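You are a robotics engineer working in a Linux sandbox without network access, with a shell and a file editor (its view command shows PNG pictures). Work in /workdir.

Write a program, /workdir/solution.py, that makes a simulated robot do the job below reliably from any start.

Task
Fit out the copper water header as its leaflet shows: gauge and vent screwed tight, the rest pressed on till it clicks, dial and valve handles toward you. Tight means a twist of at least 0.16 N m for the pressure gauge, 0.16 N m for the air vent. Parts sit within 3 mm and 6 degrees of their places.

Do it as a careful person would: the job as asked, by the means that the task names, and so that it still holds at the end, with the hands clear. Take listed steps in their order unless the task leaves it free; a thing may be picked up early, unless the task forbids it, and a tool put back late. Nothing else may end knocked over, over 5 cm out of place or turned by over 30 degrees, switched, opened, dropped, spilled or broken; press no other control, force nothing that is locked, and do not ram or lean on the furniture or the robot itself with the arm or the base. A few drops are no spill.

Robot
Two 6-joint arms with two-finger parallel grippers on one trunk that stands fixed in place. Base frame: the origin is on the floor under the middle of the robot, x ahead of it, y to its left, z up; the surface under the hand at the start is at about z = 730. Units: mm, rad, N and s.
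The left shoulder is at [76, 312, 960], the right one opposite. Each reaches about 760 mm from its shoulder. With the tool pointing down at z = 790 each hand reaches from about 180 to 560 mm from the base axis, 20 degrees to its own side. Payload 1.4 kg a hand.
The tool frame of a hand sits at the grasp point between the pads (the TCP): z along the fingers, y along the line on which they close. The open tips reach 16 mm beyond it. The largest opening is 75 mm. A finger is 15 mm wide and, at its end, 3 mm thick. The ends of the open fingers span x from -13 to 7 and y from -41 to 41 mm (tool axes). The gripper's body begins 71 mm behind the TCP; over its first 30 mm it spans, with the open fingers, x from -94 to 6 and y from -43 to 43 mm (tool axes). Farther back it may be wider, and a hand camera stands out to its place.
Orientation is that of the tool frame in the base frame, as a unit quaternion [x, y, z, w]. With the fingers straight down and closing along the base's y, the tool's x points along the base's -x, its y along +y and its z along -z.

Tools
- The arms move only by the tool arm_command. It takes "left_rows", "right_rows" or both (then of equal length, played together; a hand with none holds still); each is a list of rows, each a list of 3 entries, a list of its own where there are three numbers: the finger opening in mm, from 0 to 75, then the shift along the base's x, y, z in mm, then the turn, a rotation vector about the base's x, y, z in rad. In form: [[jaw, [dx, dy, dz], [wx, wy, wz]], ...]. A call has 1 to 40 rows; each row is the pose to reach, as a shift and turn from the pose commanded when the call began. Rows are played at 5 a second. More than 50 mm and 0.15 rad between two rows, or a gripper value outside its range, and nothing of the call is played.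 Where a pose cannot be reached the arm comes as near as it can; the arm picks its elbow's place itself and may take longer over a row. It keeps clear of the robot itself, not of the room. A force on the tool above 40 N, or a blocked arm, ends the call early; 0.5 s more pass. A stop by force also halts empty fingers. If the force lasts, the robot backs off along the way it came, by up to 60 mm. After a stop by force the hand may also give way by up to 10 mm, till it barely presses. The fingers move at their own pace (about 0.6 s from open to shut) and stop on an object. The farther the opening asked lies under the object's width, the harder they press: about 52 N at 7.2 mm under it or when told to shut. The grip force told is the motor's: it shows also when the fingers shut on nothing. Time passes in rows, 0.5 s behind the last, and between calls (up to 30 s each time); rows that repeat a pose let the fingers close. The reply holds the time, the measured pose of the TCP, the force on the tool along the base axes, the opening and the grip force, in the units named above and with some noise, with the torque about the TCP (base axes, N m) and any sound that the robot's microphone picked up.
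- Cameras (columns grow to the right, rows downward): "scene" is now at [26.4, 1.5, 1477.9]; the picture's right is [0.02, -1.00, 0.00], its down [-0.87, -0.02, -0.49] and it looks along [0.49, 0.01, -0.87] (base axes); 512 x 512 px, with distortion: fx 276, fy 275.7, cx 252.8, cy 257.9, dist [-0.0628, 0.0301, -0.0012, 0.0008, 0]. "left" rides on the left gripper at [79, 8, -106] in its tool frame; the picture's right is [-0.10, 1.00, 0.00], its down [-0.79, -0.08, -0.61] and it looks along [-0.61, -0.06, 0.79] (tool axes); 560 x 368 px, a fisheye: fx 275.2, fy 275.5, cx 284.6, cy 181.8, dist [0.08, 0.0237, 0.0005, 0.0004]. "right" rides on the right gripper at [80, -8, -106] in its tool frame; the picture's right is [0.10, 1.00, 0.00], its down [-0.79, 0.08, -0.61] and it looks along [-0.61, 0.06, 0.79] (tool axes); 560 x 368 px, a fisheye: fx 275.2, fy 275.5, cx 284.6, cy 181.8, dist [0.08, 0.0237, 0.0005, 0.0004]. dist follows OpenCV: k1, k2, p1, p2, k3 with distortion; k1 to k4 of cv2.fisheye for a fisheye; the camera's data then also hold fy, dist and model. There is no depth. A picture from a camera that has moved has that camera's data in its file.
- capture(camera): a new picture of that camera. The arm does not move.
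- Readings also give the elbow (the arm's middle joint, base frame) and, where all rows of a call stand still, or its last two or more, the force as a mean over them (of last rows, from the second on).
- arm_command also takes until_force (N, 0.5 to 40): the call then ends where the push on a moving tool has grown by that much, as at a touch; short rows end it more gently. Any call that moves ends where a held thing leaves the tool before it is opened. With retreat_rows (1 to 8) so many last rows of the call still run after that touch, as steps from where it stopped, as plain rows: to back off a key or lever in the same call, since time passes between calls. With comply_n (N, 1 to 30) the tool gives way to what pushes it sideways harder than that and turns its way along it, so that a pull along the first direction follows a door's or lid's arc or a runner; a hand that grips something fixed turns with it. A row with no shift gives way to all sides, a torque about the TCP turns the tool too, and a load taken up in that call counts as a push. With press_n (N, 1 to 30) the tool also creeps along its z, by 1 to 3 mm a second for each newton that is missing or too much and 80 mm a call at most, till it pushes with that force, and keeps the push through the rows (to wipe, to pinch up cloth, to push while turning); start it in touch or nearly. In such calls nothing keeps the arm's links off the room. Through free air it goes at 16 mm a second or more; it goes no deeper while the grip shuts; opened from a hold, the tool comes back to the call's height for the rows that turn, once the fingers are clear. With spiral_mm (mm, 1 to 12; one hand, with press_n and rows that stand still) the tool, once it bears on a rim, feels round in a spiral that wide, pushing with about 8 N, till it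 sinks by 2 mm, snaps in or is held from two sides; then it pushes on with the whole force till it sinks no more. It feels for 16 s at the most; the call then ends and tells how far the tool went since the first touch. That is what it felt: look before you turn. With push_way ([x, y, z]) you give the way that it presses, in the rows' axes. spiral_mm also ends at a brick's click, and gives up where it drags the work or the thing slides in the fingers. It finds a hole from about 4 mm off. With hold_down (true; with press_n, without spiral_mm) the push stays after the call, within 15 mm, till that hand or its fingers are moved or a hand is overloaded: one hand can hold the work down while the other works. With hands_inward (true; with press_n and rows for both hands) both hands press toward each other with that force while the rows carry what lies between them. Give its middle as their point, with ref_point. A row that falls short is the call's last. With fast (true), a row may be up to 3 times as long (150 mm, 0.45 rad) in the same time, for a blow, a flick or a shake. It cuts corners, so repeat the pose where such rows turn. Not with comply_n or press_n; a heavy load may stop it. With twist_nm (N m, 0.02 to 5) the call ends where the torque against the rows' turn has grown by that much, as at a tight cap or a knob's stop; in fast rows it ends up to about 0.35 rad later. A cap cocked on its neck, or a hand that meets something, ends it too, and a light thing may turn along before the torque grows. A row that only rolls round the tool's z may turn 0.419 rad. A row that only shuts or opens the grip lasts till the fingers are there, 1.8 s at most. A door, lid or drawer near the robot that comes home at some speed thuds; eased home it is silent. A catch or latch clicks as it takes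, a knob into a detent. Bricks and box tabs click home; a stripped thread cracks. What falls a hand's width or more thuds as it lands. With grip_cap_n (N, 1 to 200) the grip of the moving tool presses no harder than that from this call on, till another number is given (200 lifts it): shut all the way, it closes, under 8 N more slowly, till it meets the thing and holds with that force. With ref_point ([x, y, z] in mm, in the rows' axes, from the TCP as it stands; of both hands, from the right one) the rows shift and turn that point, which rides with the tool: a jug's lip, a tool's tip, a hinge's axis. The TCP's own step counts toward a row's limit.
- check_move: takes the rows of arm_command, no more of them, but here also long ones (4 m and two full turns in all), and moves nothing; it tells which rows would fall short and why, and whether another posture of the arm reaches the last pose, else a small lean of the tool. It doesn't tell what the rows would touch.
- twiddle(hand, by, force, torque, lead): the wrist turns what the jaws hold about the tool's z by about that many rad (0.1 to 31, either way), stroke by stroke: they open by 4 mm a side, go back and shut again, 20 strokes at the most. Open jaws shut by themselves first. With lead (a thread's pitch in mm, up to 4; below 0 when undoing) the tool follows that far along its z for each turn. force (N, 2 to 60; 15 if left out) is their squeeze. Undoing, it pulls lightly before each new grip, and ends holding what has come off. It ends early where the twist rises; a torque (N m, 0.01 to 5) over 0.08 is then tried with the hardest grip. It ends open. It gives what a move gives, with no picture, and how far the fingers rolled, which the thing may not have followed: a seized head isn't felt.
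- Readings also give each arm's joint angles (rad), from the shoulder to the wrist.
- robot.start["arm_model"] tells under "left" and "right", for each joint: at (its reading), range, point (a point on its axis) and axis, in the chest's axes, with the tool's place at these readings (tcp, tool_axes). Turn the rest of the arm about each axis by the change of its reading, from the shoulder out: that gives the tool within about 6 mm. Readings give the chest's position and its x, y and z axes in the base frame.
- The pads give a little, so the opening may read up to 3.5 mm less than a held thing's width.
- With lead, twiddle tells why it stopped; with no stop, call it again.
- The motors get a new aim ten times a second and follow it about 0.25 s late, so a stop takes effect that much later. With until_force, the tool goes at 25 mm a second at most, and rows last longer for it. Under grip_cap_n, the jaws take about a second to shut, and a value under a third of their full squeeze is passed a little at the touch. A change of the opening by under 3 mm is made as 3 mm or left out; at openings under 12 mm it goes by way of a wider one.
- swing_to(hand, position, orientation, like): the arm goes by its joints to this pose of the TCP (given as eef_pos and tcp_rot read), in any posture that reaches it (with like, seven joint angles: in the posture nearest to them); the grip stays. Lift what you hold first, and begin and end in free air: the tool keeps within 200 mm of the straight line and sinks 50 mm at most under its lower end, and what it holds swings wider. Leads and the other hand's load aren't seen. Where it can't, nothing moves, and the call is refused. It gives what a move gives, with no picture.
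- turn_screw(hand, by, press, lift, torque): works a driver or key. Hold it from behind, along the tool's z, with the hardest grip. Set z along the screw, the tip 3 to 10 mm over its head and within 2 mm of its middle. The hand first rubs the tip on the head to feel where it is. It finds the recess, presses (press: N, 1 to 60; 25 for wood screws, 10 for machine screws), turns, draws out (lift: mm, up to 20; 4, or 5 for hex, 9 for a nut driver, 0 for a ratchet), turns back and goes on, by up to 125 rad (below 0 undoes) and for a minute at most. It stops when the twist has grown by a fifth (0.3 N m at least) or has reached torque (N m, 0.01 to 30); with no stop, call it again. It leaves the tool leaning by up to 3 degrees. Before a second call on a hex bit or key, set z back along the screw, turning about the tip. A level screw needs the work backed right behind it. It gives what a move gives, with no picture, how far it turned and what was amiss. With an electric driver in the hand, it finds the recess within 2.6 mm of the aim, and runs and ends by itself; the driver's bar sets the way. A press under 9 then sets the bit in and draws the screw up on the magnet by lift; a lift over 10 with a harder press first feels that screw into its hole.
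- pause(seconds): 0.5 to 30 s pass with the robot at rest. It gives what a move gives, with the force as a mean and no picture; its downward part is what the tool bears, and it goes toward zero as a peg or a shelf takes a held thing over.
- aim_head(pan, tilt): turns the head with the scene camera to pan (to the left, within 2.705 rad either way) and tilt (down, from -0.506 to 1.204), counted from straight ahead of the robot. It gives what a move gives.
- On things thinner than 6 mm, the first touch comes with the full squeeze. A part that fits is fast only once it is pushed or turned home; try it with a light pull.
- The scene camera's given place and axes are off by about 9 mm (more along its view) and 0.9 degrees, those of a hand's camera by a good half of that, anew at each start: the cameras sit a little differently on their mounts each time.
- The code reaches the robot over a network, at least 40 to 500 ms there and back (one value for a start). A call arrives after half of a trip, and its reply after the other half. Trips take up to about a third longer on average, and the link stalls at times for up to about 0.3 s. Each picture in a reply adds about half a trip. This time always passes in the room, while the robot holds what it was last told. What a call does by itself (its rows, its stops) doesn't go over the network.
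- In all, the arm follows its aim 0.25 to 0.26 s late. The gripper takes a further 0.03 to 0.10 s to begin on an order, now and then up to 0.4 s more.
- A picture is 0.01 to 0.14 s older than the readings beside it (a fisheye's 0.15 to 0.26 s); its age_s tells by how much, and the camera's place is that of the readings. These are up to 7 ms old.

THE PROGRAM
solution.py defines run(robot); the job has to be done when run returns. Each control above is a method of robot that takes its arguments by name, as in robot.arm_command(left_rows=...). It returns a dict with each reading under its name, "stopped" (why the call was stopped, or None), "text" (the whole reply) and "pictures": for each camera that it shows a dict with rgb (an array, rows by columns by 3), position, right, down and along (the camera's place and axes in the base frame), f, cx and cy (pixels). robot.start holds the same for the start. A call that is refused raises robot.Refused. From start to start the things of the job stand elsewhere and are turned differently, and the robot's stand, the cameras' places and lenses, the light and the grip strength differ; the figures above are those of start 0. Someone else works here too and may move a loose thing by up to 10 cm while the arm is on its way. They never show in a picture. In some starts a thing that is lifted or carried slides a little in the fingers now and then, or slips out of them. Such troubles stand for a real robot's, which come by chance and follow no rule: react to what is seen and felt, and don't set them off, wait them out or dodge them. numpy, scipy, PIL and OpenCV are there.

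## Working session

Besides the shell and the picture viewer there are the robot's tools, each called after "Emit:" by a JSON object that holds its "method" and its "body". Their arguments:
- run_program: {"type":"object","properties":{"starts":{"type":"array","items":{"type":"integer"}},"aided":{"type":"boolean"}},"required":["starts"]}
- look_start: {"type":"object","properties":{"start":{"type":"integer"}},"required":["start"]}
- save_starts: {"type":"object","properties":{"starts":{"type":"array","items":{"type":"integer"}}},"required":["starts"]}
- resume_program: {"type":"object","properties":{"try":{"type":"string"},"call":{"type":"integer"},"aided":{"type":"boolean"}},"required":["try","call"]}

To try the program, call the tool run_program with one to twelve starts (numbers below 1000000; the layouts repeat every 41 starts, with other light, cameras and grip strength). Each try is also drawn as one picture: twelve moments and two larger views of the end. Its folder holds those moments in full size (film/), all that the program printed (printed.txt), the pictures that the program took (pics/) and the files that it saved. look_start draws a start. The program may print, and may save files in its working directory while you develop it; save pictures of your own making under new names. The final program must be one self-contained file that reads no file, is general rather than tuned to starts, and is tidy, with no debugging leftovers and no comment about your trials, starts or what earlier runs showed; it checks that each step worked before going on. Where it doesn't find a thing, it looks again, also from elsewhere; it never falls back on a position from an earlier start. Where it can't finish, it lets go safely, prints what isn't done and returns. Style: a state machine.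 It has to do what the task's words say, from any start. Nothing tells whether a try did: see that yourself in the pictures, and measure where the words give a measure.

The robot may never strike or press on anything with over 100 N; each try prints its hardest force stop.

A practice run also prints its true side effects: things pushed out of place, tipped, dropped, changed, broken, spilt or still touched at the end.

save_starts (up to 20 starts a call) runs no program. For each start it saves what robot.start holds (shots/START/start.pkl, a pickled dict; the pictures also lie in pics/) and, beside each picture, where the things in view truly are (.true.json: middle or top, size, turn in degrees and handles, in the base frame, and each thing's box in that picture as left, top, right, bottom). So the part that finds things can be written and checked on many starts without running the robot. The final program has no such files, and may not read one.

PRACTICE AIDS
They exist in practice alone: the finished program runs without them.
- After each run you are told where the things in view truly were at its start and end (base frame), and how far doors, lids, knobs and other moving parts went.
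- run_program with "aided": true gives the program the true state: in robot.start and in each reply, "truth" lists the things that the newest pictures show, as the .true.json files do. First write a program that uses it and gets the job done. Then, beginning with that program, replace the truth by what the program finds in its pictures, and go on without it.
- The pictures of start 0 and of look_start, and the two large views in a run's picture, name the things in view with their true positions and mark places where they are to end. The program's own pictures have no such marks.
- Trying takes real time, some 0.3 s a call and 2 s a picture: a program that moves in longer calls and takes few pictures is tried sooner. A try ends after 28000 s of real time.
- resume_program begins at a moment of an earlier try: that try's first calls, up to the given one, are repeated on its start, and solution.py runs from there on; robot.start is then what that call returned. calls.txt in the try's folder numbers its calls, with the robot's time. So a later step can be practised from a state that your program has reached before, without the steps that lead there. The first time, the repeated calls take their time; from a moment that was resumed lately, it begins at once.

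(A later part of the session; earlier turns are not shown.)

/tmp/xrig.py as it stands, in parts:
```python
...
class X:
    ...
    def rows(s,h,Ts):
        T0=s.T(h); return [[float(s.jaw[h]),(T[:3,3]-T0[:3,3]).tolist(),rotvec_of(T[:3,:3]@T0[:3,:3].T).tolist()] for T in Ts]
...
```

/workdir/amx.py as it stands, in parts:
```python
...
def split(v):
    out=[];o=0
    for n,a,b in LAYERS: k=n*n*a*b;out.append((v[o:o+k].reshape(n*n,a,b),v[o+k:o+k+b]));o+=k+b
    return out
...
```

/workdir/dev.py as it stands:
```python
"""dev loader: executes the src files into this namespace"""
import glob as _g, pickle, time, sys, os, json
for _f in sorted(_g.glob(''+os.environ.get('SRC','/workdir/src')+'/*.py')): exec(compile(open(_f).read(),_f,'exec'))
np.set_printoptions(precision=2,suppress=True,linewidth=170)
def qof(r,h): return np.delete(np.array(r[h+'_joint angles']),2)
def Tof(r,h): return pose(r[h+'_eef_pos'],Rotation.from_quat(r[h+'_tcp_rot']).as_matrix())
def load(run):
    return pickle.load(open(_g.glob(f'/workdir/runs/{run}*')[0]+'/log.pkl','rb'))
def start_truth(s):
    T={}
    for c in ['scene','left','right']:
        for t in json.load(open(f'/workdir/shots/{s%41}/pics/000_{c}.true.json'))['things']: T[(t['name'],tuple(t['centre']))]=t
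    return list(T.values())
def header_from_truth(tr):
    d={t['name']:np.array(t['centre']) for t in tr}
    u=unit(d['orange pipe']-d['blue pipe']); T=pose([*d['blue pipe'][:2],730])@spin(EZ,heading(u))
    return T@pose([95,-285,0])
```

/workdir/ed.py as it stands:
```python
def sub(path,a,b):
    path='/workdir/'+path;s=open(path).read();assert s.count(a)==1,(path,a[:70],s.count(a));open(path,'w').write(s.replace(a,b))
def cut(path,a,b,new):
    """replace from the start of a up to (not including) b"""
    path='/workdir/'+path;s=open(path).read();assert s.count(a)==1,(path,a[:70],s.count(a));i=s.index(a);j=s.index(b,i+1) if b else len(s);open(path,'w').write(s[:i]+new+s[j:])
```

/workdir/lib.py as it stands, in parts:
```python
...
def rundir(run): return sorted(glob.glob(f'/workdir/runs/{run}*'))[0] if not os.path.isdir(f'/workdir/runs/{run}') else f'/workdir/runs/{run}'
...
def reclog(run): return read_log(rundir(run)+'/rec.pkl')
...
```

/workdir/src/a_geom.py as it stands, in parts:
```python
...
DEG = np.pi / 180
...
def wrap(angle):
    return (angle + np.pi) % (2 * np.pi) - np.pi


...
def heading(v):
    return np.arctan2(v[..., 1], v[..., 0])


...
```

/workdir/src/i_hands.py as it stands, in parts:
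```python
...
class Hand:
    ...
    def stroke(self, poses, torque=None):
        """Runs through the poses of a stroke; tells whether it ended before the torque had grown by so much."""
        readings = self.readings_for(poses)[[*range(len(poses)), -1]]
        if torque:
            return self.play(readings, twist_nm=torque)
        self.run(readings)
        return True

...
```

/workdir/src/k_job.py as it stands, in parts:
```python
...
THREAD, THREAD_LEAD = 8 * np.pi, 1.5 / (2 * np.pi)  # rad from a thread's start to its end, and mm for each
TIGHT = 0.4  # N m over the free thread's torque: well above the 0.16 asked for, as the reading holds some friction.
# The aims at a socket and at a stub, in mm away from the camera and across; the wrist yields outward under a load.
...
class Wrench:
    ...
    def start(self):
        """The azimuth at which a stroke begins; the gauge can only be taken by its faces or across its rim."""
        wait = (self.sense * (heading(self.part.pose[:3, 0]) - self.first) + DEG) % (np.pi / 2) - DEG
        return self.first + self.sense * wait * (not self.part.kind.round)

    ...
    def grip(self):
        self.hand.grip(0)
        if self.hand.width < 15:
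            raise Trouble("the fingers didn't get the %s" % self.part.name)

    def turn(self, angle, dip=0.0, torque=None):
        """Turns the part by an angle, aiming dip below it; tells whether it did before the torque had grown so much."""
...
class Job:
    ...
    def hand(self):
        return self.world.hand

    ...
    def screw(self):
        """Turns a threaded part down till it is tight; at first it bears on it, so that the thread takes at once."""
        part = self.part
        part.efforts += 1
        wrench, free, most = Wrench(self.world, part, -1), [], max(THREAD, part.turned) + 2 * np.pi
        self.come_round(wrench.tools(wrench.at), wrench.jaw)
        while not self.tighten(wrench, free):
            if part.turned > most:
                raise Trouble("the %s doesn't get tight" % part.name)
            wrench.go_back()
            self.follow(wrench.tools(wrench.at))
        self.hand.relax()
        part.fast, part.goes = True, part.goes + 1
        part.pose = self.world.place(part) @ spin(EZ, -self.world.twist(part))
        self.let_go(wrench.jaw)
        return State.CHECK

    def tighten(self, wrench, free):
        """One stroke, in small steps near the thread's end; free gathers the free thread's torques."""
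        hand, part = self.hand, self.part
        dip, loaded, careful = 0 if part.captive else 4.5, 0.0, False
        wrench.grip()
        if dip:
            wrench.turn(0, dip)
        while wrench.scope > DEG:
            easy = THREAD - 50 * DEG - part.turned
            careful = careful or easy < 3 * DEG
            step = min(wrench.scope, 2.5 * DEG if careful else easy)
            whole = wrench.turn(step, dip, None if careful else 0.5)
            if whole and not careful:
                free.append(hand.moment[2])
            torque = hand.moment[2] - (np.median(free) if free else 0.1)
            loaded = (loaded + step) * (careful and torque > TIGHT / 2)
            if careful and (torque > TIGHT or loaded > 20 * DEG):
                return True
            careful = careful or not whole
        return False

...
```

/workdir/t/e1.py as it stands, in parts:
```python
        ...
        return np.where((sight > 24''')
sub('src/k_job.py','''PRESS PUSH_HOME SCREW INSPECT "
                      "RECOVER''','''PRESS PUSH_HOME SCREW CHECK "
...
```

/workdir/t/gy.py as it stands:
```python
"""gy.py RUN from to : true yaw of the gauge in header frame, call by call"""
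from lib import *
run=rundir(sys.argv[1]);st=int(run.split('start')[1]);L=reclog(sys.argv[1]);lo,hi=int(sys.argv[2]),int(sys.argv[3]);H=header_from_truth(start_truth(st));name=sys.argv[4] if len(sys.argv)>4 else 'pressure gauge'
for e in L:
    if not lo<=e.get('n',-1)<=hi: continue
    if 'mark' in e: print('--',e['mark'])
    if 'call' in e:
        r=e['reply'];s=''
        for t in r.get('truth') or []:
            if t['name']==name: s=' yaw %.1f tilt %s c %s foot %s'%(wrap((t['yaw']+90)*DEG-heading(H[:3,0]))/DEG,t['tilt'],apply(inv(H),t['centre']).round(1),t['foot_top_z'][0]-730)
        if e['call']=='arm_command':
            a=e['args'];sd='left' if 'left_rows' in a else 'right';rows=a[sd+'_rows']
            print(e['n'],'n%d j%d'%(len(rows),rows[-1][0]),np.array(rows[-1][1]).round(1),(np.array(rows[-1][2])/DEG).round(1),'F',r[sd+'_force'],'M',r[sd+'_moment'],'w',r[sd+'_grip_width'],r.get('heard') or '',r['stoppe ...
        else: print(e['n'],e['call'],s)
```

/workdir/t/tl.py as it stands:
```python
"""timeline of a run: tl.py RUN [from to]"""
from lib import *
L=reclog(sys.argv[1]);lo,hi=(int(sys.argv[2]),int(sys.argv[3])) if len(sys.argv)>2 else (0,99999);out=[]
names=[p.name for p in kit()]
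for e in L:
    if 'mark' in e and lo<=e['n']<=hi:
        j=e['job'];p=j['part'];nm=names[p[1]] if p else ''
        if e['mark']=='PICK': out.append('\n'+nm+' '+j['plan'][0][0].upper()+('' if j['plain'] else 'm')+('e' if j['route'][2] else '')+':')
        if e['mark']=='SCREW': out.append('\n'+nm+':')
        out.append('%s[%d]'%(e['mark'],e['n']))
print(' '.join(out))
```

```bash
cd /workdir; cat t/calls.py; cat t/bench.py | head -80; ./py t/calls.py 049_start256 79 100
```

```text
"""calls.py RUN from to : calls with forces, looks with errors"""
from ev import *
side=None
for e in L:
    if 'mark' in e:
        state=e['mark'];cur=e['job']['part']
        if lo<=e['n']<=hi: print('--',state)
    if e.get('call')=='capture': truth=e['reply'].get('truth') or []
    if not lo<=e.get('n',-1)<=hi: continue
    if e.get('call')=='arm_command':
        a=e['args'];s='left' if 'left_rows' in a else 'right';r=e['reply'];rows=a[s+'_rows']
        print(e['n'],'n%d j%d'%(len(rows),rows[-1][0]),np.array(rows[-1][1]).round(1),'%.0f°'%(np.linalg.norm(rows[-1][2])/DEG),'at',r[s+'_eef_pos'],'F',r[s+'_force'],'Mz',r[s+'_moment'][2],'w',r[s+'_grip_width'],r.get('heard') or '',r['stopped'] or '')
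    if 'view' in e:
        S=e['world'];D=H@inv(S['header']);h=S['hands'][e['side']];s='%d   LOOK %s %.2f'%(e['n'],e.get('caller'),e['sure'])
        if cur:
            d=S['parts'][cur[1]];s+=(' held %.2f '%h['rest']['sure'] if h['part'] is not None else ' ')+(err(d,cur[1],truth,D) if d['pose'] is not None else 'LOST')
            s+=' true '+str([(apply(inv(H),t['centre']).round(0).tolist()) for t in truth if t['name'] in d['name']])
        print(s)
"""bench.py out.pkl step RUN... : looks redone offline, errors against the truth"""
from lib import *
P=kit()
def errors(p,T,truth):
    ts=[t for t in truth if is_part(t) and t['name'] in p.name]
    if not ts or T is None: return None
    c=[(apply(T,[5,0,32] if p.kind.name=='valve' else [0,0,t['size'][2]/2])-np.array(t['centre']),t) for t in ts];e,t=min(c,key=lambda c:np.linalg.norm(c[0]))
    tl=angle_between(T[:3,2],EZ)/DEG;tl=min(tl,180-tl) if p.kind.name=='pipe' else tl;tt=min(t['tilt'],180-t['tilt']) if p.kind.name=='pipe' else t['tilt']
    return np.array([*e,tl-tt,0 if p.kind.round else wrap(heading(T[:3,1])-t['yaw']*DEG)/DEG*(abs(T[2,1])<.8)])
def cases(run):
    st=int(rundir(run).split('start')[1]);L=reclog(run);H=header_from_truth(start_truth(st));taken=None
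    for e in L:
        if 'mark' in e:
            state=e['mark'];cur=e['job']['part']
            if state=='PICK': taken=None
        if e.get('call')=='capture': cap=e
        if 'view' in e and cap['before']['header'] is not None:
            h=cap['before']['hands'][e['side']]
            if h['part'] is not None and taken is None: taken=h['rest']['taken']
            yield dict(run=run,n=e['n'],state=state,cur=cur and cur[1],cap=cap,caller=e.get('caller'),side=e['side'],taken=taken,H=H,L=L,old=e)
def redo(c,fresh=True):
    W=world_of(c['L'],c['cap']['before']);W.robot.p=pic_of(c['cap']);hand=W.hands[c['side']]
    for h in W.hands.values(): h.arm.error[:]=h.arm.error
    for p in W.parts:
        if p.pose is not None: p.pose=rigid(p.pose)
    if hand.part:
        hand.taken=rigid(c['taken']);hand.grasp=hand.taken if fresh else rigid(hand.grasp)
    part=W.parts[c['cur']] if c['cur'] is not None else None
    v=W.look(hand,part if c['caller'] in('follow','let_go') else None,c['caller'] in('press','straighten','start_thread'));return W,hand,part,v
if __name__=='__main__':
    out=[];Workplace.find=lambda *a,**k:False
    for run in sys.argv[3:]:
        for c in list(cases(run))[::int(sys.argv[2])]:
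            if c['state'] in('SURVEY','SEEK','INSPECT') or c['cur'] is None or not eval(os.environ.get('IF','1')): continue
            W,hand,part,v=redo(c);D=c['H']@inv(W.header.pose);e=errors(part,None if part.pose is None else D@part.pose,c['cap']['reply'].get('truth') or [])
            r=dict(run=run,n=c['n'],kind=part.kind.name,name=part.name,caller=c['caller'],held=bool(hand.part),seated=part.seated,vsure=v.sure,lost=part.pose is None,e=e,T=part.pose,eye=v.eye)
            r['sure']=hand.sure if hand.part else 0 if part.pose is None else support(v,W.scene(),part)[0];r['wide']=bool(hand.part) and not np.allclose(hand.taken,rigid(c['taken']))
            out.append(r)
    pickle.dump(out,open(sys.argv[1],'wb'))
79   LOOK pick 0.73 held 0.74 [ 0.52 -0.46 -0.21] tilt 1.0/0.0 yaw -0.3 foot 27 true [[-164.0, 201.0, 65.0]]
-- CARRY
80 n32 j0 [162.4 -13.9  59.6] 112° at [458.1, 121.7, 872.1] F [-1.3, 0.3, -1.8] Mz -0.04 w 46.9  
81   LOOK watch_load 0.76 held 0.85 [ 0.41 -0.47 -0.45] tilt 0.3/1.0 yaw -0.4 foot 88 true [[-1.0, 188.0, 126.0]]
-- SET_ON
82 n4 j0 [  0.7   2.2 -19. ] 0° at [458.7, 124.2, 854.5] F [0.6, 0.0, 0.7] Mz 0.04 w 46.9  
83 n2 j0 [-0.1 -0.4 -1.4] 0° at [458.3, 124.3, 852.0] F [-1.2, 0.2, -0.2] Mz 0.03 w 46.9  
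84 n2 j0 [ 0.2 -0.6  1.2] 0° at [458.6, 124.2, 851.8] F [1.2, -0.9, -1.7] Mz -0.03 w 46.9  
85 n2 j0 [-0.1 -0.5  1.4] 0° at [458.6, 123.7, 852.8] F [-0.2, -0.8, -0.7] Mz -0.02 w 46.9  
86   LOOK watch_load 0.77 held 0.90 [ 0.84 -0.25 -0.28] tilt 0.1/1.0 yaw 0.2 foot 69 true [[-1.0, 191.0, 106.0]]
87 n2 j0 [-0.  -0.  -3.3] 0° at [458.6, 123.7, 851.1] F [0.7, -0.3, -1.1] Mz 0.0 w 46.9  
88 n2 j0 [-0.1  0.1 -3.3] 0° at [458.8, 123.8, 849.1] F [-0.1, -0.6, 0.0] Mz 0.0 w 46.9  
89 n2 j0 [-0.3  0.  -3.3] 0° at [459.1, 123.3, 844.1] F [0.3, 0.5, -2.2] Mz -0.03 w 46.9  
90 n25 j0 [-0.  0.  0.] 0° at [459.1, 123.2, 844.2] F [5.3, -1.6, 3.8] Mz -0.03 w 46.9  
91   LOOK start_thread 0.68 held 0.91 [ 0.28 -0.2  -0.5 ] tilt 0.8/0.0 yaw 0.1 foot 61 true [[0.0, 190.0, 98.0]]
92 n2 j0 [ 0.9 -0.6  1. ] 0° at [459.2, 122.8, 844.5] F [-0.2, 0.3, -2.2] Mz -0.04 w 46.9  
93 n2 j60 [-0.  0. -0.] 0° at [459.3, 122.6, 845.7] F [3.2, -0.5, -0.2] Mz 0.01 w 61.0  
94 n5 j60 [-5.9  0.4 44.6] 0° at [454.2, 123.3, 889.3] F [-1.5, 1.4, -1.5] Mz 0.03 w 61.0  
95   LOOK let_go 0.89 [ 0.58 -0.41 -1.16] tilt 1.8/0.0 yaw -0.3 foot 61 true [[0.0, 190.0, 98.0]]
-- CHOOSE
-- SCREW
96 n5 j70 [ 5.5 -1.3  4.5] 15° at [460.3, 122.1, 895.5] F [-6.6, 3.2, -1.4] Mz -0.01 w 69.9  
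97   LOOK follow 0.96 [ 0.51 -0.18 -1.45] tilt 1.0/0.0 yaw -0.2 foot 61 true [[0.0, 190.0, 98.0]]
98 n4 j70 [ -1.1   1.7 -30.7] 1° at [457.4, 123.6, 864.0] F [1.3, -0.8, 0.4] Mz 0.04 w 69.9  
99   LOOK follow 0.94 [ 0.42 -0.13 -1.23] tilt 0.9/0.0 yaw -0.3 foot 61 true [[0.0, 190.0, 98.0]]
100 n3 j70 [  1.7  -0.1 -14. ] 0° at [459.2, 122.8, 852.0] F [0.7, -0.1, 1.0] Mz 0.0 w 69.9  
```

```bash
cd /workdir; cat > /tmp/g.py <<'EOF'
from lib import *
import glob
for run in sys.argv[1:]:
    L=reclog(run);st=int(rundir(run).split('start')[1]);H=header_from_truth(start_truth(st))
    print(run,'header yaw',round(heading(H[:3,0])/DEG,1))
    for e in L:
        if 'mark' in e: state=e['mark'];cur=e['job']['part']
        if e.get('call')=='capture': truth=e['reply'].get('truth') or []
        if 'view' in e and cur and cur[1] in (0,) and e.get('caller')=='let_go' and state in('SET_ON','SCREW'):
            S=e['world'];d=S['parts'][cur[1]];t=[t for t in truth if t['name'] in d['name']]
            if not t: continue
            t=t[0]
            tw=None if d['pose'] is None else round(wrap(heading(S['header'][:3,0])+np.pi-heading(d['pose'][:3,0]))/DEG,1)
            print('  ',e['n'],state,'est twist',tw,'true yaw',t['yaw'],'true twist',round(wrap(heading(H[:3,0])-np.pi/2-t['yaw']*DEG)/DEG,1),'turned',round(d['rest']['turned']/DEG) if 'rest' in d else d.get('turned'), 'z',t['centre'][2])
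EOF
PYTHONPATH=t:. ./py /tmp/g.py 049_start256 $(ls runs | grep ^048 | head -4)
```

```text
Traceback (most recent call last):
  File "/tmp/g.py", line 1, in <module>
    from lib import *
  File "/workdir/lib.py", line 2, in <module>
    from dev import *
  File "/workdir/dev.py", line 3, in <module>
    for _f in sorted(_g.glob(''+os.environ.get('SRC','/workdir/src')+'/*.py')): exec(compile(open(_f).read(),_f,'exec'))
                                                                                ~~~~^^^^^^^^^^^^^^^^^^^^^^^^^^^^^^^^^^^^
  File "/workdir/src/a_geom.py", line 7, in <module>
    import cv2
ModuleNotFoundError: No module named 'cv2'
```

```bash
cd /workdir; cat py; cp /tmp/g.py t/gy.py; ./py t/gy.py 049_start256 $(ls runs | grep ^048 | head -4)
```

```text
#!/bin/bash
export OMP_NUM_THREADS=1 OPENBLAS_NUM_THREADS=1 PYTHONPATH=/workdir:$PYTHONPATH
exec python "$@"
049_start256 header yaw 0.0
   95 SET_ON est twist 0.2 true yaw -90.0 true twist 0.0 turned 0.0 z 828.0
   209 SCREW est twist 15.7 true yaw -105.0 true twist 15.0 turned 25.525440310417043 z 823.0
   326 SET_ON est twist 1.8 true yaw -91.0 true twist 1.0 turned 0.0 z 828.0
   470 SCREW est twist 16.6 true yaw -106.0 true twist 16.0 turned 25.525440310417043 z 823.0
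   580 SET_ON est twist -0.0 true yaw -91.0 true twist 1.0 turned 0.0 z 828.0
   690 SCREW est twist 1.7 true yaw -91.0 true twist 1.0 turned 25.2636409226179 z 823.0
048_start251 header yaw 0.0
   90 SET_ON est twist -0.7 true yaw -90.0 true twist 0.0 turned 0.0 z 828.0
   198 SCREW est twist -0.1 true yaw -90.0 true twist 0.0 turned 25.176374460018184 z 823.0
048_start253 header yaw 0.0
   107 SET_ON est twist -1.0 true yaw -89.0 true twist -1.0 turned 0.0 z 828.0
   217 SCREW est twist 0.2 true yaw -90.0 true twist 0.0 turned 25.22000769131804 z 823.0
048_start254 header yaw 0.0
   73 SET_ON est twist 0.5 true yaw -90.0 true twist 0.0 turned 0.0 z 828.0
   182 SCREW est twist 0.5 true yaw -90.0 true twist 0.0 turned 25.2636409226179 z 823.0
048_start255 header yaw 0.0
   98 SET_ON est twist 0.7 true yaw -91.0 true twist 1.0 turned 0.0 z 828.0
   208 SCREW est twist 0.6 true yaw -90.0 true twist 0.0 turned 25.2636409226179 z 823.0
```

```bash
cd /workdir; ./py t/calls.py 049_start256 100 112; echo; ./py t/calls.py 049_start256 357 374; echo;  ./py t/calls.py 049_start256 584 598; ./py t/calls.py 049_start256 675 690;  ./py t/calls.py 049_start256 452 470
```

```text
100 n3 j70 [  1.7  -0.1 -14. ] 0° at [459.2, 122.8, 852.0] F [0.7, -0.1, 1.0] Mz 0.0 w 69.9  
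101 n2 j70 [-0.1  0.7 -2.1] 0° at [459.3, 124.1, 849.3] F [-1.4, -0.5, 0.1] Mz 0.02 w 69.9  
102 n2 j0 [-0.  0. -0.] 0° at [459.9, 123.7, 848.9] F [2.7, -1.3, 1.4] Mz 0.01 w 46.9  
103 n2 j0 [ 0.6 -0.4 -4.3] 1° at [460.4, 123.5, 848.4] F [-3.5, 0.2, 5.6] Mz 0.0 w 46.9  
104 n18 j0 [-0.8  2.5 -1.7] 115° at [460.3, 126.0, 845.4] F [3.1, -2.4, 6.6] Mz 0.02 w 46.9  
105 n2 j0 [1.4 0.5 1.5] 0° at [460.6, 127.0, 845.8] F [-4.1, 1.4, 2.3] Mz 0.0 w 46.9  
106 n2 j70 [0. 0. 0.] 0° at [460.3, 126.8, 845.8] F [-0.5, -0.2, 0.2] Mz -0.01 w 69.9  
107 n22 j70 [-0.2 -3.2  3.7] 146° at [460.4, 123.4, 846.7] F [6.9, -2.8, -0.5] Mz -0.05 w 69.9  
108 n6 j70 [ 0.4  0.3 -0.6] 33° at [460.6, 123.6, 845.6] F [-1.8, 0.8, -0.2] Mz -0.04 w 69.9  
109 n2 j70 [-0.2 -0.5  2.8] 0° at [461.3, 122.2, 849.9] F [-2.8, 0.2, 0.1] Mz -0.01 w 69.9  
110 n2 j70 [-0.9  0.9 -1.5] 0° at [460.0, 123.6, 847.1] F [2.9, -0.9, -0.2] Mz 0.02 w 69.9  
111   LOOK follow 0.93 [ 0.51 -0.08 -1.41] tilt 0.7/0.0 yaw 0.8 foot 60 true [[0.0, 190.0, 98.0]]
112 n2 j0 [ 0. -0.  0.] 0° at [461.1, 122.8, 848.4] F [-1.2, 1.3, -0.1] Mz -0.04 w 47.1  

357   LOOK look_at 0.77 LOST true [[62.0, 101.0, 11.0]]
-- CHOOSE
-- SCREW
358 n11 j70 [-55.2  90.9  59.2] 36° at [462.4, 123.5, 895.2] F [-3.5, 1.4, 0.0] Mz 0.02 w 69.9  
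359   LOOK follow 0.92 [-0.39  0.04 -0.48] tilt 0.2/0.0 yaw 0.1 foot 61 true [[0.0, 190.0, 98.0]]
360 n4 j70 [ -1.9  -0.6 -30.3] 1° at [460.0, 123.2, 864.9] F [1.0, -0.9, 1.0] Mz -0.01 w 69.9  
361   LOOK follow 0.90 [-0.3  -0.03 -0.78] tilt 0.4/0.0 yaw -0.3 foot 61 true [[0.0, 190.0, 98.0]]
362 n3 j70 [  0.8  -0.8 -15.4] 0° at [460.7, 122.8, 849.9] F [0.1, -1.0, 0.8] Mz -0.01 w 69.9  
363 n2 j0 [-0.  0. -0.] 0° at [461.5, 122.3, 849.4] F [1.2, -0.8, 1.1] Mz 0.01 w 46.9  
364 n2 j0 [-0.5  0.2 -4. ] 1° at [460.6, 122.0, 848.5] F [-3.7, 1.2, 4.4] Mz 0.01 w 46.9  
365 n18 j0 [-0.7  2.5 -1.8] 115° at [459.7, 124.8, 845.8] F [-1.5, 0.7, 5.6] Mz 0.03 w 46.9  
366 n2 j0 [ 0.1 -0.3  2.1] 1° at [459.9, 124.8, 846.3] F [-5.0, 3.0, 0.5] Mz -0.07 w 46.9  
367 n2 j70 [-0. -0.  0.] 0° at [459.6, 124.8, 846.2] F [-0.4, -0.2, 0.9] Mz -0.01 w 69.9  
368 n22 j70 [ 1.  -2.5  3.4] 146° at [460.5, 122.2, 847.3] F [4.6, -1.8, -0.1] Mz -0.06 w 69.9  
369 n6 j70 [ 0.3  0.2 -0.7] 33° at [460.5, 122.6, 846.8] F [-1.3, -0.2, -0.9] Mz -0.03 w 69.9  
370 n2 j70 [ 0.4 -0.   1.7] 0° at [461.4, 121.6, 848.5] F [-1.5, 0.4, -0.4] Mz -0.07 w 69.9  
371   LOOK follow 0.94 [ 0.3   0.43 -1.13] tilt 0.4/0.0 yaw -0.1 foot 60 true [[0.0, 190.0, 98.0]]
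372 n2 j0 [-0. -0.  0.] 0° at [461.3, 122.4, 848.9] F [-6.4, 2.2, -0.5] Mz 0.02 w 47.1  
373 n22 j0 [-1.3  1.6  0.4] 146° at [459.9, 123.2, 849.0] F [2.4, -2.2, 1.1] Mz 0.07 w 47.1  
374 n6 j0 [ 0.1  0.7 -0.9] 33° at [459.9, 124.3, 848.0] F [4.7, -3.7, 0.3] Mz 0.05 w 47.1  

584   LOOK look_at 0.92 LOST true [[62.0, 101.0, 11.0]]
-- CHOOSE
-- SCREW
585 n10 j70 [-59.1  91.4  62.1] 22° at [463.0, 123.5, 897.0] F [-3.2, 0.8, -0.5] Mz 0.02 w 69.9  
586   LOOK follow 0.90 [-0.47  0.12 -0.89] tilt 0.4/0.0 yaw 0.5 foot 61 true [[0.0, 190.0, 98.0]]
587 n4 j70 [ -2.   -1.  -32.2] 1° at [460.7, 123.1, 864.2] F [0.2, -0.5, 0.0] Mz 0.0 w 69.9  
588   LOOK follow 0.92 [-0.4   0.14 -0.68] tilt 0.5/0.0 yaw 0.3 foot 61 true [[0.0, 190.0, 98.0]]
589 n3 j70 [  0.2  -0.8 -14.6] 0° at [461.1, 122.0, 850.6] F [4.1, -1.8, 0.0] Mz 0.03 w 69.9  
590 n2 j0 [0. 0. 0.] 0° at [460.7, 122.0, 850.0] F [1.3, -0.3, 0.0] Mz 0.01 w 46.9  
591 n2 j0 [-0.5  0.3 -4.4] 0° at [460.5, 122.1, 848.9] F [7.3, -3.4, 9.4] Mz -0.03 w 46.9  
592 n18 j0 [-0.6  2.4 -1.6] 115° at [459.4, 124.3, 846.1] F [3.1, -1.9, 7.2] Mz 0.0 w 46.9  
593 n2 j0 [-0.4 -0.7  2.5] 0° at [459.1, 123.7, 846.5] F [-2.3, 0.7, 1.0] Mz -0.07 w 46.9  
594 n2 j70 [ 0.  0. -0.] 0° at [459.2, 123.9, 846.3] F [0.3, 0.1, -0.3] Mz 0.03 w 69.9  
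595 n22 j70 [ 1.3 -2.   3.1] 146° at [460.1, 121.4, 847.4] F [-2.3, 0.5, -0.7] Mz -0.04 w 69.9  
596 n6 j70 [ 0.3  0.2 -0.7] 33° at [460.9, 122.1, 847.1] F [3.3, -0.4, -0.3] Mz -0.01 w 69.9  
597 n2 j70 [0.1 0.4 1.4] 1° at [460.5, 122.0, 849.0] F [-0.7, 0.5, -0.4] Mz -0.04 w 69.9  
598   LOOK follow 0.92 [ 0.31  0.45 -1.15] tilt 0.4/0.0 yaw 0.7 foot 60 true [[0.0, 190.0, 98.0]]
675 n2 j0 [-0.  0.  0.] 2° at [460.1, 122.1, 843.6] F [-6.7, 1.8, 0.1] Mz 0.14 w 47.1  
676 n2 j0 [-0.  0.  0.] 2° at [460.2, 122.2, 843.8] F [-3.7, 1.1, 0.0] Mz 0.14 w 47.1  
677 n2 j0 [-0.  0.  0.] 2° at [460.2, 122.3, 843.8] F [-4.3, 1.1, 0.2] Mz 0.14 w 47.1  
678 n2 j0 [-0.  0.  0.] 2° at [460.1, 121.6, 844.0] F [-4.0, 1.4, 0.2] Mz 0.22 w 47.1  
679 n2 j0 [-0.  0.  0.] 2° at [460.1, 121.7, 843.9] F [-4.6, 0.8, 0.6] Mz 0.18 w 47.1  
680 n2 j0 [-0.  0.  0.] 2° at [460.1, 121.6, 844.0] F [-4.9, 2.8, 0.3] Mz 0.22 w 47.1  
681 n2 j0 [-0.  0.  0.] 2° at [460.1, 121.6, 844.1] F [-5.4, 2.2, 0.0] Mz 0.28 w 47.1  
682 n2 j0 [-0.  0.  0.] 2° at [459.9, 121.5, 844.0] F [-5.5, 1.9, -0.7] Mz 0.26 w 47.1  
683 n2 j0 [-0.  0.  0.] 2° at [459.7, 121.4, 844.0] F [-8.2, 2.0, -0.4] Mz 0.33 w 47.1  
684 n2 j0 [-0.  0.  0.] 2° at [459.8, 121.3, 844.2] F [-5.8, 2.1, 0.6] Mz 0.3 w 47.1  
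685 n2 j0 [-0.  0.  0.] 2° at [459.7, 121.3, 844.1] F [-2.5, 1.4, 1.3] Mz 0.35 w 47.1  
686 n2 j0 [-0.  0.  0.] 2° at [459.6, 121.2, 844.1] F [-9.6, 4.4, 0.0] Mz 0.72 w 47.1  
687 n3 j0 [-0.7 -1.3  0.1] 4° at [459.7, 121.4, 844.2] F [0.0, 0.5, 1.1] Mz 0.12 w 47.1  
688 n2 j70 [0. 0. 0.] 0° at [460.4, 121.4, 844.2] F [2.2, -0.9, -0.1] Mz 0.01 w 70.2  
689 n5 j70 [ 0.5  0.5 45. ] 0° at [461.2, 121.6, 887.7] F [-1.6, 0.6, -0.9] Mz 0.02 w 70.2  
690   LOOK let_go 0.92 [-0.72  0.09 -1.  ] tilt 0.2/0.0 yaw -0.7 foot 55 true [[0.0, 190.0, 93.0]]
-- CHECK
-- CHOOSE
-- PICK
452 n2 j0 [-0.  0.  0.] 2° at [460.4, 122.1, 843.7] F [-6.9, 2.4, 0.5] Mz 0.08 w 46.9  
453 n2 j0 [-0.  0.  0.] 2° at [460.4, 122.3, 844.0] F [6.6, -1.9, 3.3] Mz 0.02 w 46.9  
454 n2 j0 [-0.  0.  0.] 2° at [460.4, 122.8, 843.7] F [-6.3, 2.0, -0.3] Mz 0.1 w 46.9  
455 n2 j0 [-0.  0.  0.] 2° at [460.1, 122.5, 843.8] F [-4.4, 0.8, 0.5] Mz 0.08 w 46.9  
456 n2 j0 [-0.  0.  0.] 2° at [460.1, 122.5, 843.7] F [-4.0, 0.6, -0.3] Mz 0.13 w 46.9  
457 n2 j0 [-0.  0.  0.] 2° at [460.1, 122.3, 843.7] F [-4.7, 1.3, 0.2] Mz 0.14 w 46.9  
458 n2 j0 [-0.  0.  0.] 2° at [460.1, 122.0, 843.9] F [-3.9, 1.4, 0.6] Mz 0.23 w 46.9  
459 n2 j0 [-0.  0.  0.] 2° at [460.0, 121.7, 844.1] F [-2.6, 1.8, -0.6] Mz 0.2 w 46.9  
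460 n2 j0 [-0.  0.  0.] 2° at [460.0, 121.6, 844.0] F [-4.1, 2.0, 0.4] Mz 0.25 w 46.9  
461 n2 j0 [-0.  0.  0.] 2° at [459.7, 121.6, 843.9] F [-3.4, 1.8, -0.6] Mz 0.26 w 46.9  
462 n2 j0 [-0.  0.  0.] 2° at [459.8, 121.6, 844.2] F [4.0, -1.0, 1.3] Mz 0.28 w 46.9  
463 n2 j0 [-0.  0. -0.] 2° at [459.8, 121.6, 844.0] F [-4.4, 1.0, -0.7] Mz 0.29 w 46.9  
464 n2 j0 [-0.  0. -0.] 2° at [459.8, 121.6, 844.0] F [-4.8, 3.0, -0.3] Mz 0.28 w 46.9  
465 n2 j0 [-0.  0. -0.] 2° at [459.8, 121.7, 844.0] F [-1.4, 0.2, 0.5] Mz 0.3 w 46.9  
466 n2 j0 [-0.  0. -0.] 2° at [459.7, 121.5, 843.9] F [-3.4, 2.7, -0.1] Mz 0.75 w 46.9  
467 n3 j0 [-0.4 -1.2 -0.2] 4° at [459.7, 121.7, 843.8] F [-4.5, 2.7, 0.2] Mz 0.09 w 46.9  
468 n2 j70 [-0.  0. -0.] 0° at [459.7, 122.0, 844.1] F [0.9, 0.2, -0.5] Mz 0.01 w 69.9  
469 n5 j70 [ 0.2  0.2 45. ] 0° at [460.0, 121.5, 888.2] F [-0.4, 0.4, -1.7] Mz -0.02 w 69.9  
470   LOOK let_go 0.82 [-0.42 -0.13 -1.19] tilt 0.5/0.0 yaw -0.6 foot 55 true [[0.0, 190.0, 93.0]]
-- CHECK
-- CHOOSE
-- UNSCREW
```

```bash
cd /workdir; cat > t/gz.py <<'EOF'
"""gz.py RUN... : the gauge's first stroke and where its thread ended"""
from lib import *
for run in sys.argv[1:]:
    try: L=reclog(run)
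    except Exception as ex: continue
    st=int(rundir(run).split('start')[1]);H=header_from_truth(start_truth(st));calls=[];y0=None
    for e in L:
        if 'mark' in e:
            state=e['mark'];cur=e['job']['part']
            if state=='SCREW': calls=[]
        if e.get('call')=='capture': truth=e['reply'].get('truth') or []
        if e.get('call')=='arm_command':
            a=e['args'];s='left' if 'left_rows' in a else 'right';r=e['reply'];rows=a[s+'_rows']
            calls.append((rows[-1][0],round(rows[-1][1][2],1),round(np.linalg.norm(rows[-1][2])/DEG),r[s+'_eef_pos'][2],r[s+'_force'][2],r[s+'_grip_width']))
        if 'view' in e and cur and cur[1] in (0,) and e.get('caller')=='let_go' and state in('SET_ON','SCREW'):
            t=[t for t in truth if 'gauge' in t['name']]
            if not t: continue
            tw=round(wrap(heading(H[:3,0])-np.pi/2-t[0]['yaw']*DEG)/DEG,1)
            if state=='SET_ON': y0=tw;continue
            i=[k for k,c in enumerate(calls) if c[0]==0][0]
            print(run,e['n'],y0,'->',tw,'|',' | '.join('dz %.1f %d° z %.1f F %.1f'%c[1:5] for c in calls[i:i+3]),'w',calls[i][5])
EOF
./py t/gz.py $(ls runs | grep -E "^04[5-9]")
```

```text
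045_start125 282 0.0 -> -1.0 | dz 0.0 0° z 852.8 F 2.6 | dz -4.0 0° z 851.7 F 11.2 | dz 0.4 131° z 851.4 F 6.8 w 47.1
045_start126 274 0.0 -> 0.0 | dz 0.0 0° z 852.2 F 3.8 | dz -3.2 1° z 851.8 F 7.9 | dz -0.4 118° z 850.6 F 4.7 w 47.1
045_start137 377 0.0 -> -1.0 | dz 0.0 0° z 850.1 F 1.9 | dz -4.3 0° z 849.2 F 10.1 | dz -1.9 113° z 847.0 F 6.7 w 47.1
045_start138 213 0.0 -> 14.0 | dz 0.0 0° z 856.1 F -0.5 | dz -4.7 0° z 855.4 F 6.1 | dz 0.0 114° z 854.1 F 6.1 w 47.0
045_start138 448 1.0 -> 16.0 | dz 0.0 0° z 855.5 F -0.1 | dz -4.9 1° z 854.1 F 3.8 | dz -0.1 113° z 853.7 F 5.4 w 47.0
045_start138 694 2.0 -> 2.0 | dz -0.0 0° z 856.6 F 0.0 | dz -4.6 1° z 855.0 F 2.0 | dz -0.1 112° z 854.6 F 5.1 w 47.0
045_start146 954 0.0 -> 14.0 | dz 0.0 0° z 852.7 F 0.6 | dz -4.4 2° z 851.4 F 9.4 | dz 0.8 117° z 851.4 F 9.8 w 47.0
045_start146 1174 0.0 -> 1.0 | dz 0.0 0° z 851.7 F 2.6 | dz -4.6 1° z 850.6 F 11.3 | dz 0.8 117° z 851.2 F 12.3 w 47.0
045_start148 200 1.0 -> 0.0 | dz 0.0 0° z 849.2 F -0.4 | dz -4.4 1° z 848.3 F 7.3 | dz -0.2 110° z 847.1 F 5.8 w 47.0
045_start149 241 0.0 -> 1.0 | dz -0.0 0° z 849.8 F -0.3 | dz -4.2 2° z 849.0 F 2.0 | dz -1.1 113° z 847.7 F 4.9 w 46.9
045_start155 197 -1.0 -> 14.0 | dz 0.0 0° z 851.5 F -0.3 | dz -4.7 1° z 849.5 F 3.1 | dz 2.0 105° z 851.1 F 3.7 w 46.9
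045_start155 430 0.0 -> 15.0 | dz -0.0 0° z 849.9 F -0.6 | dz -4.3 1° z 849.0 F 3.3 | dz 2.1 104° z 851.0 F 6.1 w 46.9
045_start155 658 1.0 -> 16.0 | dz -0.0 0° z 850.5 F 0.3 | dz -3.8 1° z 849.4 F 5.7 | dz 2.1 103° z 851.1 F 3.8 w 46.9
045_start155 887 2.0 -> 2.0 | dz 0.0 0° z 849.0 F 0.4 | dz -4.2 1° z 847.8 F 7.0 | dz 2.1 103° z 849.4 F 3.6 w 46.9
045_start161 255 0.0 -> 0.0 | dz 0.0 0° z 859.3 F -0.2 | dz -5.2 1° z 853.2 F 2.0 | dz 1.7 118° z 858.8 F 4.3 w 46.9
048_start251 198 0.0 -> 0.0 | dz 0.0 0° z 850.9 F 1.0 | dz -4.1 1° z 850.2 F 5.4 | dz 1.4 103° z 851.0 F 7.8 w 47.1
048_start253 217 -1.0 -> 0.0 | dz 0.0 0° z 849.7 F 0.8 | dz -4.2 0° z 848.9 F 6.8 | dz -3.9 105° z 844.6 F 5.9 w 47.1
048_start254 182 0.0 -> 0.0 | dz 0.0 0° z 854.1 F 1.0 | dz -4.5 1° z 853.2 F 4.8 | dz -2.5 121° z 850.1 F 7.2 w 47.0
048_start255 208 1.0 -> 0.0 | dz 0.0 0° z 853.1 F 2.2 | dz -4.5 0° z 852.4 F 5.5 | dz 0.1 113° z 851.7 F 4.8 w 47.0
048_start257 188 -1.0 -> 0.0 | dz 0.0 0° z 849.6 F 1.5 | dz -3.6 1° z 849.0 F 10.1 | dz -1.5 113° z 847.0 F 11.0 w 47.2
048_start258 194 0.0 -> 0.0 | dz 0.0 0° z 852.3 F -0.9 | dz -3.8 0° z 851.7 F 6.0 | dz 1.6 108° z 852.9 F 4.4 w 47.2
048_start259 182 0.0 -> 0.0 | dz -0.0 0° z 851.5 F 1.8 | dz -4.2 0° z 850.7 F 8.1 | dz -4.1 117° z 845.7 F 7.6 w 47.1
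048_start262 189 0.0 -> 15.0 | dz -0.0 0° z 849.5 F -0.2 | dz -4.0 1° z 848.9 F 6.1 | dz 0.6 102° z 848.9 F 6.5 w 47.0
048_start262 405 0.0 -> 0.0 | dz 0.0 0° z 849.8 F 0.5 | dz -3.7 1° z 849.2 F 3.2 | dz -0.0 104° z 849.0 F 3.8 w 47.0
048_start263 196 -1.0 -> 13.0 | dz 0.0 0° z 852.2 F -0.4 | dz -3.6 1° z 851.0 F 3.5 | dz -0.3 115° z 850.4 F 4.5 w 47.0
048_start263 439 0.0 -> 1.0 | dz 0.0 0° z 851.1 F 0.4 | dz -4.1 0° z 850.3 F 7.4 | dz -0.3 114° z 849.5 F 5.0 w 47.0
048_start265 200 0.0 -> 0.0 | dz 0.0 0° z 848.2 F -0.9 | dz -5.1 0° z 846.9 F 6.1 | dz 1.8 113° z 848.6 F 5.1 w 46.9
048_start268 178 0.0 -> 0.0 | dz 0.0 0° z 850.8 F 2.3 | dz -4.5 0° z 850.2 F 7.2 | dz 0.6 106° z 850.2 F 5.3 w 47.1
048_start270 254 1.0 -> 0.0 | dz -0.0 0° z 849.6 F -0.5 | dz -4.7 0° z 848.3 F 6.2 | dz 0.1 73° z 848.3 F 3.6 w 47.0
049_start247 501 0.0 -> 0.0 | dz 0.0 0° z 849.1 F 0.6 | dz -4.2 0° z 848.0 F 6.9 | dz -0.9 71° z 847.3 F 0.2 w 46.9
049_start256 209 0.0 -> 15.0 | dz -0.0 0° z 848.9 F 1.4 | dz -4.3 1° z 848.4 F 5.6 | dz -1.7 115° z 845.4 F 6.6 w 46.9
049_start256 470 1.0 -> 16.0 | dz -0.0 0° z 849.4 F 1.1 | dz -4.0 1° z 848.5 F 4.4 | dz -1.8 115° z 845.8 F 5.6 w 46.9
049_start256 690 1.0 -> 1.0 | dz 0.0 0° z 850.0 F 0.0 | dz -4.4 0° z 848.9 F 9.4 | dz -1.6 115° z 846.1 F 7.2 w 46.9
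049_start267 159 0.0 -> 0.0 | dz 0.0 0° z 849.9 F 0.7 | dz -4.1 1° z 849.4 F 8.2 | dz 0.1 138° z 848.8 F 8.6 w 21.3
049_start273 234 0.0 -> 0.0 | dz 0.0 0° z 852.0 F 2.0 | dz -4.5 0° z 851.4 F 8.1 | dz -2.1 117° z 848.6 F 7.1 w 47.0
049_start274 202 -1.0 -> 0.0 | dz 0.0 0° z 851.4 F 0.8 | dz -4.4 0° z 850.5 F 7.2 | dz 0.6 105° z 850.3 F 6.7 w 47.0
049_start276 704 0.0 -> -1.0 | dz 0.0 0° z 851.0 F 2.3 | dz -3.8 1° z 850.6 F 5.8 | dz -1.7 117° z 848.3 F 6.4 w 47.2
049_start279 238 0.0 -> 0.0 | dz 0.0 0° z 847.8 F 2.8 | dz -4.8 0° z 846.9 F 9.5 | dz 0.8 114° z 847.4 F 6.3 w 46.9
049_start280 190 1.0 -> 1.0 | dz -0.0 0° z 856.8 F -0.2 | dz -4.4 1° z 855.8 F 2.3 | dz 1.3 131° z 856.9 F 5.8 w 46.9
049_start281 200 0.0 -> 15.0 | dz 0.0 0° z 851.1 F -0.5 | dz -4.6 1° z 849.2 F 3.9 | dz 1.1 101° z 850.4 F 6.6 w 46.8
049_start281 435 0.0 -> 0.0 | dz 0.0 0° z 852.2 F -1.1 | dz -4.3 1° z 850.9 F 3.7 | dz 0.7 101° z 851.7 F 5.6 w 47.1
049_start282 192 0.0 -> 0.0 | dz 0.0 0° z 854.1 F 2.3 | dz -4.6 1° z 853.2 F 4.1 | dz 2.1 114° z 854.7 F 6.9 w 47.1
049_start283 187 0.0 -> 0.0 | dz 0.0 0° z 852.4 F 2.2 | dz -4.5 0° z 851.3 F 10.7 | dz 1.7 117° z 852.8 F 10.9 w 47.1
049_start285 207 -1.0 -> -1.0 | dz 0.0 0° z 850.3 F -0.2 | dz -4.3 1° z 849.4 F 3.6 | dz -0.9 106° z 847.9 F 4.1 w 47.2
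```

```bash
cd /workdir; cat > /tmp/e.py <<'EOF'
from ed import *
sub('src/k_job.py','''        dip, loaded, careful = 0 if part.captive else 4.5, 0.0, False
        wrench.grip()
        if dip:
            wrench.turn(0, dip)
''','''        dip, loaded, careful = 0.0, 0.0, False
        wrench.grip()
        while not part.captive and dip < 10 and hand.force[2] < BEARING:
            dip = max(dip + 2.5, 5)
            wrench.turn(0, dip)
''')
sub('src/k_job.py','''TIGHT = 0.4 ''','''BEARING = 15.0  # N on a thread's start, so that it takes at once.
TIGHT = 0.4 ''')
sub('src/k_job.py','''"""Turns a threaded part down till it is tight; at first it bears on it, so that the thread takes at once."""''','''"""Turns a threaded part down till it is tight, bearing on it during the first stroke."""''')
EOF
PYTHONPATH=. ./py /tmp/e.py; cat t/one.py; cat build.py; for r in 049_start281 048_start262 048_start263 045_start155; do ./py t/tl.py $r | sed -n 2,7p; done
```

```text
def run(robot):
    J=begin(robot,RESUME);R=J.world.robot;state=State[R.label];k=0
    while state is not State.DONE:
        mark(J,state.name,False)
        try: new=J.step(state)
        except Exception: print('CRASH [%d]'%R.n,traceback.format_exc()[-900:]);break
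        if new is State.RECOVER: print('  ^ [%d]'%R.n,J.part and J.part.name)
        if J.troubles>12 and new is State.RECOVER: print('too many troubles');break
        k+=1
        if state is State.CHECK and J.part.fitted or k>25: break
        state=new
    mark(J,'END')
"""build.py final | build.py dev FILE [RUN CALL]"""
import glob,sys
src='\n\n'.join(open(f).read() for f in sorted(glob.glob('/workdir/src/*.py')))
if sys.argv[1]=='dev':
    src+=open('/workdir/rec.py').read()+'\nRESUME=%r\n'%((sys.argv[3],int(sys.argv[4])) if len(sys.argv)>3 else None,)+open(sys.argv[2]).read()
open('/workdir/solution.py','w').write(src);compile(src,'s','exec');print(len(src.splitlines()),'lines')
pressure gauge R: PICK[27] CARRY[36] PUT_DOWN[38] CHOOSE[47] 
pressure gauge L: PICK[47] CARRY[58] SET_ON[61] CHOOSE[81] SEEK[81] CHOOSE[85] 
pressure gauge: SCREW[85] CHECK[200] CHOOSE[200] UNSCREW[200] CHOOSE[284] 
pressure gauge L: PICK[284] CARRY[292] SET_ON[294] CHOOSE[320] 
pressure gauge: SCREW[320] CHECK[435] CHOOSE[435] 
air vent Rm: PICK[435] CARRY[444] PUT_DOWN[446] CHOOSE[453] 
pressure gauge R: PICK[25] CARRY[33] PUT_DOWN[35] CHOOSE[43] SEEK[43] CHOOSE[47] 
pressure gauge L: PICK[47] CARRY[56] SET_ON[58] CHOOSE[77] 
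pressure gauge: SCREW[77] CHECK[189] CHOOSE[189] UNSCREW[189] CHOOSE[272] 
pressure gauge L: PICK[272] CARRY[280] SET_ON[282] CHOOSE[297] 
pressure gauge: SCREW[297] CHECK[405] CHOOSE[405] 
air vent L: PICK[405] CARRY[415] PUT_DOWN[417] CHOOSE[424] 
pressure gauge Rm: PICK[27] CARRY[35] PUT_DOWN[38] CHOOSE[45] 
pressure gauge L: PICK[45] CARRY[59] SET_ON[61] CHOOSE[78] 
pressure gauge: SCREW[78] CHECK[196] CHOOSE[196] UNSCREW[196] CHOOSE[286] 
pressure gauge L: PICK[286] CARRY[295] SET_ON[297] CHOOSE[318] SEEK[318] CHOOSE[324] 
pressure gauge: SCREW[324] CHECK[439] CHOOSE[439] 
air vent R: PICK[439] CARRY[454] PUT_DOWN[456] CHOOSE[463] 
pressure gauge L: PICK[27] CARRY[37] PUT_DOWN[39] CHOOSE[46] 
pressure gauge L: PICK[46] CARRY[54] SET_ON[56] CHOOSE[77] SEEK[77] CHOOSE[81] 
pressure gauge: SCREW[81] CHECK[197] CHOOSE[197] UNSCREW[197] CHOOSE[282] 
pressure gauge L: PICK[282] CARRY[292] SET_ON[294] CHOOSE[308] SEEK[308] CHOOSE[312] SEEK[312] CHOOSE[316] 
pressure gauge: SCREW[316] CHECK[430] CHOOSE[430] UNSCREW[430] CHOOSE[514] 
pressure gauge L: PICK[514] CARRY[526] SET_ON[528] CHOOSE[543] 
```

```bash
cd /workdir; cat rec.py; cat t/full.py; ls runs/049_start256 | head; grep -n "" runs/049_start256/calls.txt | sed -n 94,97p | cut -c1-200
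```

```text
# ======== dev only ========
import pickle, os, time, sys, traceback
np.set_printoptions(precision=2, suppress=True, linewidth=170)
def snapshot(W):
    return dict(parts=[{k:list(v) if isinstance(v,list) else v for k,v in p.__dict__.items() if k not in ('shape','kind','base')} for p in W.parts],
                hands={s:dict(arm=(h.arm.error.copy(),h.arm.spread.copy()),fingers=(h.fingers.pose,h.fingers.spread),part=h.part and W.parts.index(h.part),
                              rest={k:v for k,v in h.__dict__.items() if k not in('robot','arm','fingers','part')}) for s,h in W.hands.items()},
                side=W.hand.side,header=W.header and W.header.pose, leaflet=W.leaflet and W.leaflet.pose)
def restore(W,S):
    for p,d in zip(W.parts,S['parts']): p.__dict__.update(d);p.goes=p.__dict__.pop('presses',p.goes)
    for s,h in W.hands.items():
        d=S['hands'][s];h.arm.error,h.arm.spread=(a.copy() for a in d['arm']);h.fingers.pose,h.fingers.spread=d['fingers'];h.part=None if d['part'] is None else W.parts[d['part']];h.__dict__.update(d['rest'])
    W.fixed=W.fixed[:1];W.hand=W.hands[S.get('side','left')]
    if S['header'] is not None:
        W.header,W.leaflet=Thing(HEADER,S['header'],FIRM),Thing(LEAFLET,S['leaflet']);W.fixed+=[W.header,Thing(TIMBER,S['header']),W.leaflet]
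def job_state(J):
    def enc(v):
        if isinstance(v,Part): return ('PART',J.world.parts.index(v))
        if isinstance(v,Hand): return ('HAND',v.side)
        if isinstance(v,list): return [enc(a) for a in v]
        if type(v).__name__=='State': return ('STATE',v.name)
        if isinstance(v,Route): return ('ROUTE',v.spots,v.errand)
        return v
    return {k:enc(v) for k,v in J.__dict__.items() if k not in('world','views')}
def job_restore(J,d):
    def dec(v):
        if isinstance(v,tuple) and v and isinstance(v[0],str) and v[0] in('PART','HAND','STATE'): return J.world.parts[v[1]] if v[0]=='PART' else J.world.hands[v[1]] if v[0]=='HAND' else State[v[1]]
        if isinstance(v,list): return [dec(a) for a in v]
        return v
    J.__dict__.update({k:dec(v) for k,v in d.items() if k!='hand'})
    if d.get('hand'): J.world.hand=dec(d['hand'])
    if isinstance(J.route,tuple): W=J.world;J.route=Route({s:h.arm for s,h in W.hands.items()},W.room(J.part),J.part.kind,W.place(J.part),*J.route[1:])
def read_log(path):
    out=[]
    with open(path,'rb') as f:
        while True:
            try: out.append(pickle.load(f))
            except Exception: return out
class Rec:
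    def __init__(s,robot):
        s.r=robot;s.start=robot.start;s.Refused=robot.Refused;s.n=0;s.f=open('rec.pkl','wb');s.W=None;s.last=robot.start;s.t0=time.time();s.truth={};s.pics=0;s.label='ORIENT'
    def put(s,**k): pickle.dump(dict(n=s.n,**k),s.f);s.f.flush()
    def __getattr__(s,name):
        def call(**k):
            before=snapshot(s.W) if name=='capture' and s.W else None
            r=getattr(s.r,name)(**k);s.n+=1;d=dict(r);d.pop('arm_model',None)
            if name=='capture':
                s.pics+=1;d['pictures']={c:dict(p,rgb=cv2.imencode('.png',p['rgb'])[1]) for c,p in r['pictures'].items()}
                s.truth=r.get('truth')
            else: s.last=r
            s.put(call=name,args=k,reply=d,before=before);return r
        return call
def mark(J,label,quiet=False):
    R=J.world.robot;R.put(mark=label,world=snapshot(J.world),job=job_state(J),times=(R.last.get('time_s',0),time.time()-R.t0,time.process_time(),R.pics))
    if not quiet: print('[%d] %s t=%.0f real=%.0f cpu=%.0f pics=%d'%(R.n,label,R.last.get('time_s',0),time.time()-R.t0,time.process_time(),R.pics),flush=True)
_look=Workplace.look
def _look_logged(W,hand,*a,**k):
    v=_look(W,hand,*a,**k)
    if isinstance(W.robot,Rec): W.robot.put(view=v.pose,side=hand.side,sure=v.sure,world=snapshot(W),caller=sys._getframe(1).f_code.co_name)
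    return v
Workplace.look=_look_logged
def begin(robot,resume=None):
    """resume = (run, call) picks up the last mark made at that call"""
    R=Rec(robot)
    if resume:
        L=read_log('/workdir/runs/%s/rec.pkl'%resume[0]);m=[e for e in L if 'mark' in e and e['n']==resume[1]][0]
        first=L[0]['start'];R.start=first;J=Job(R);restore(J.world,m['world']);job_restore(J,m['job']);R.n=m['n'];R.label=m['mark']
    else: J=Job(R)
    R.put(start={k:v for k,v in R.start.items() if k!='arm_model'});R.W=J.world
    return J
def deg(d): return np.concatenate([d[:3],d[3:]/DEG])
def run(robot):
    J=begin(robot,RESUME);R=J.world.robot;state=State[R.label];line=''
    while state is not State.DONE:
        mark(J,state.name,True)
        try: new=J.step(state)
        except Exception: print('CRASH [%d]'%R.n,traceback.format_exc()[-900:]);break
        if new is State.RECOVER: print('  ^ [%d]'%R.n,J.part and J.part.name)
        if J.troubles>12 and new is State.RECOVER: print('too many troubles');break
        state=new
    mark(J,'END')
calls.txt
film
film.png
pics
printed.txt
rec.pkl
solution.py
94:94 257.3 s arm_command
95:95 257.6 s capture
96:96 260.2 s arm_command
97:97 260.4 s capture
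```

```bash
cd /workdir; cat > /tmp/e.py <<'EOF'
from ed import *
sub('rec.py','''    if resume:
        L=read_log''','''    if resume:
        resume=min(resume,key=lambda r:abs(float(open('/workdir/runs/%s/calls.txt'%r[0]).readlines()[r[1]-1].split()[1])-robot.start['time_s']));print('resume',resume,robot.start['time_s'])
        L=read_log''')
sub('build.py','''((sys.argv[3],int(sys.argv[4])) if len(sys.argv)>3 else None,)''','''([(a,int(b)) for a,b in zip(sys.argv[3::2],sys.argv[4::2])],)''')
EOF
PYTHONPATH=. ./py /tmp/e.py; ./py build.py dev t/one.py 049_start256 95 049_start281 85 048_start262 77 048_start263 78 045_start155 81; for p in "049_start256 95" "049_start281 85" "048_start262 77" "048_start263 78" "045_start155 81"; do set -- $p; sed -n ${2}p runs/$1/calls.txt; done
```

```text
3910 lines
95 257.6 s capture
85 214.1 s capture
77 167.3 s capture
78 173.6 s capture
81 212.1 s capture
```

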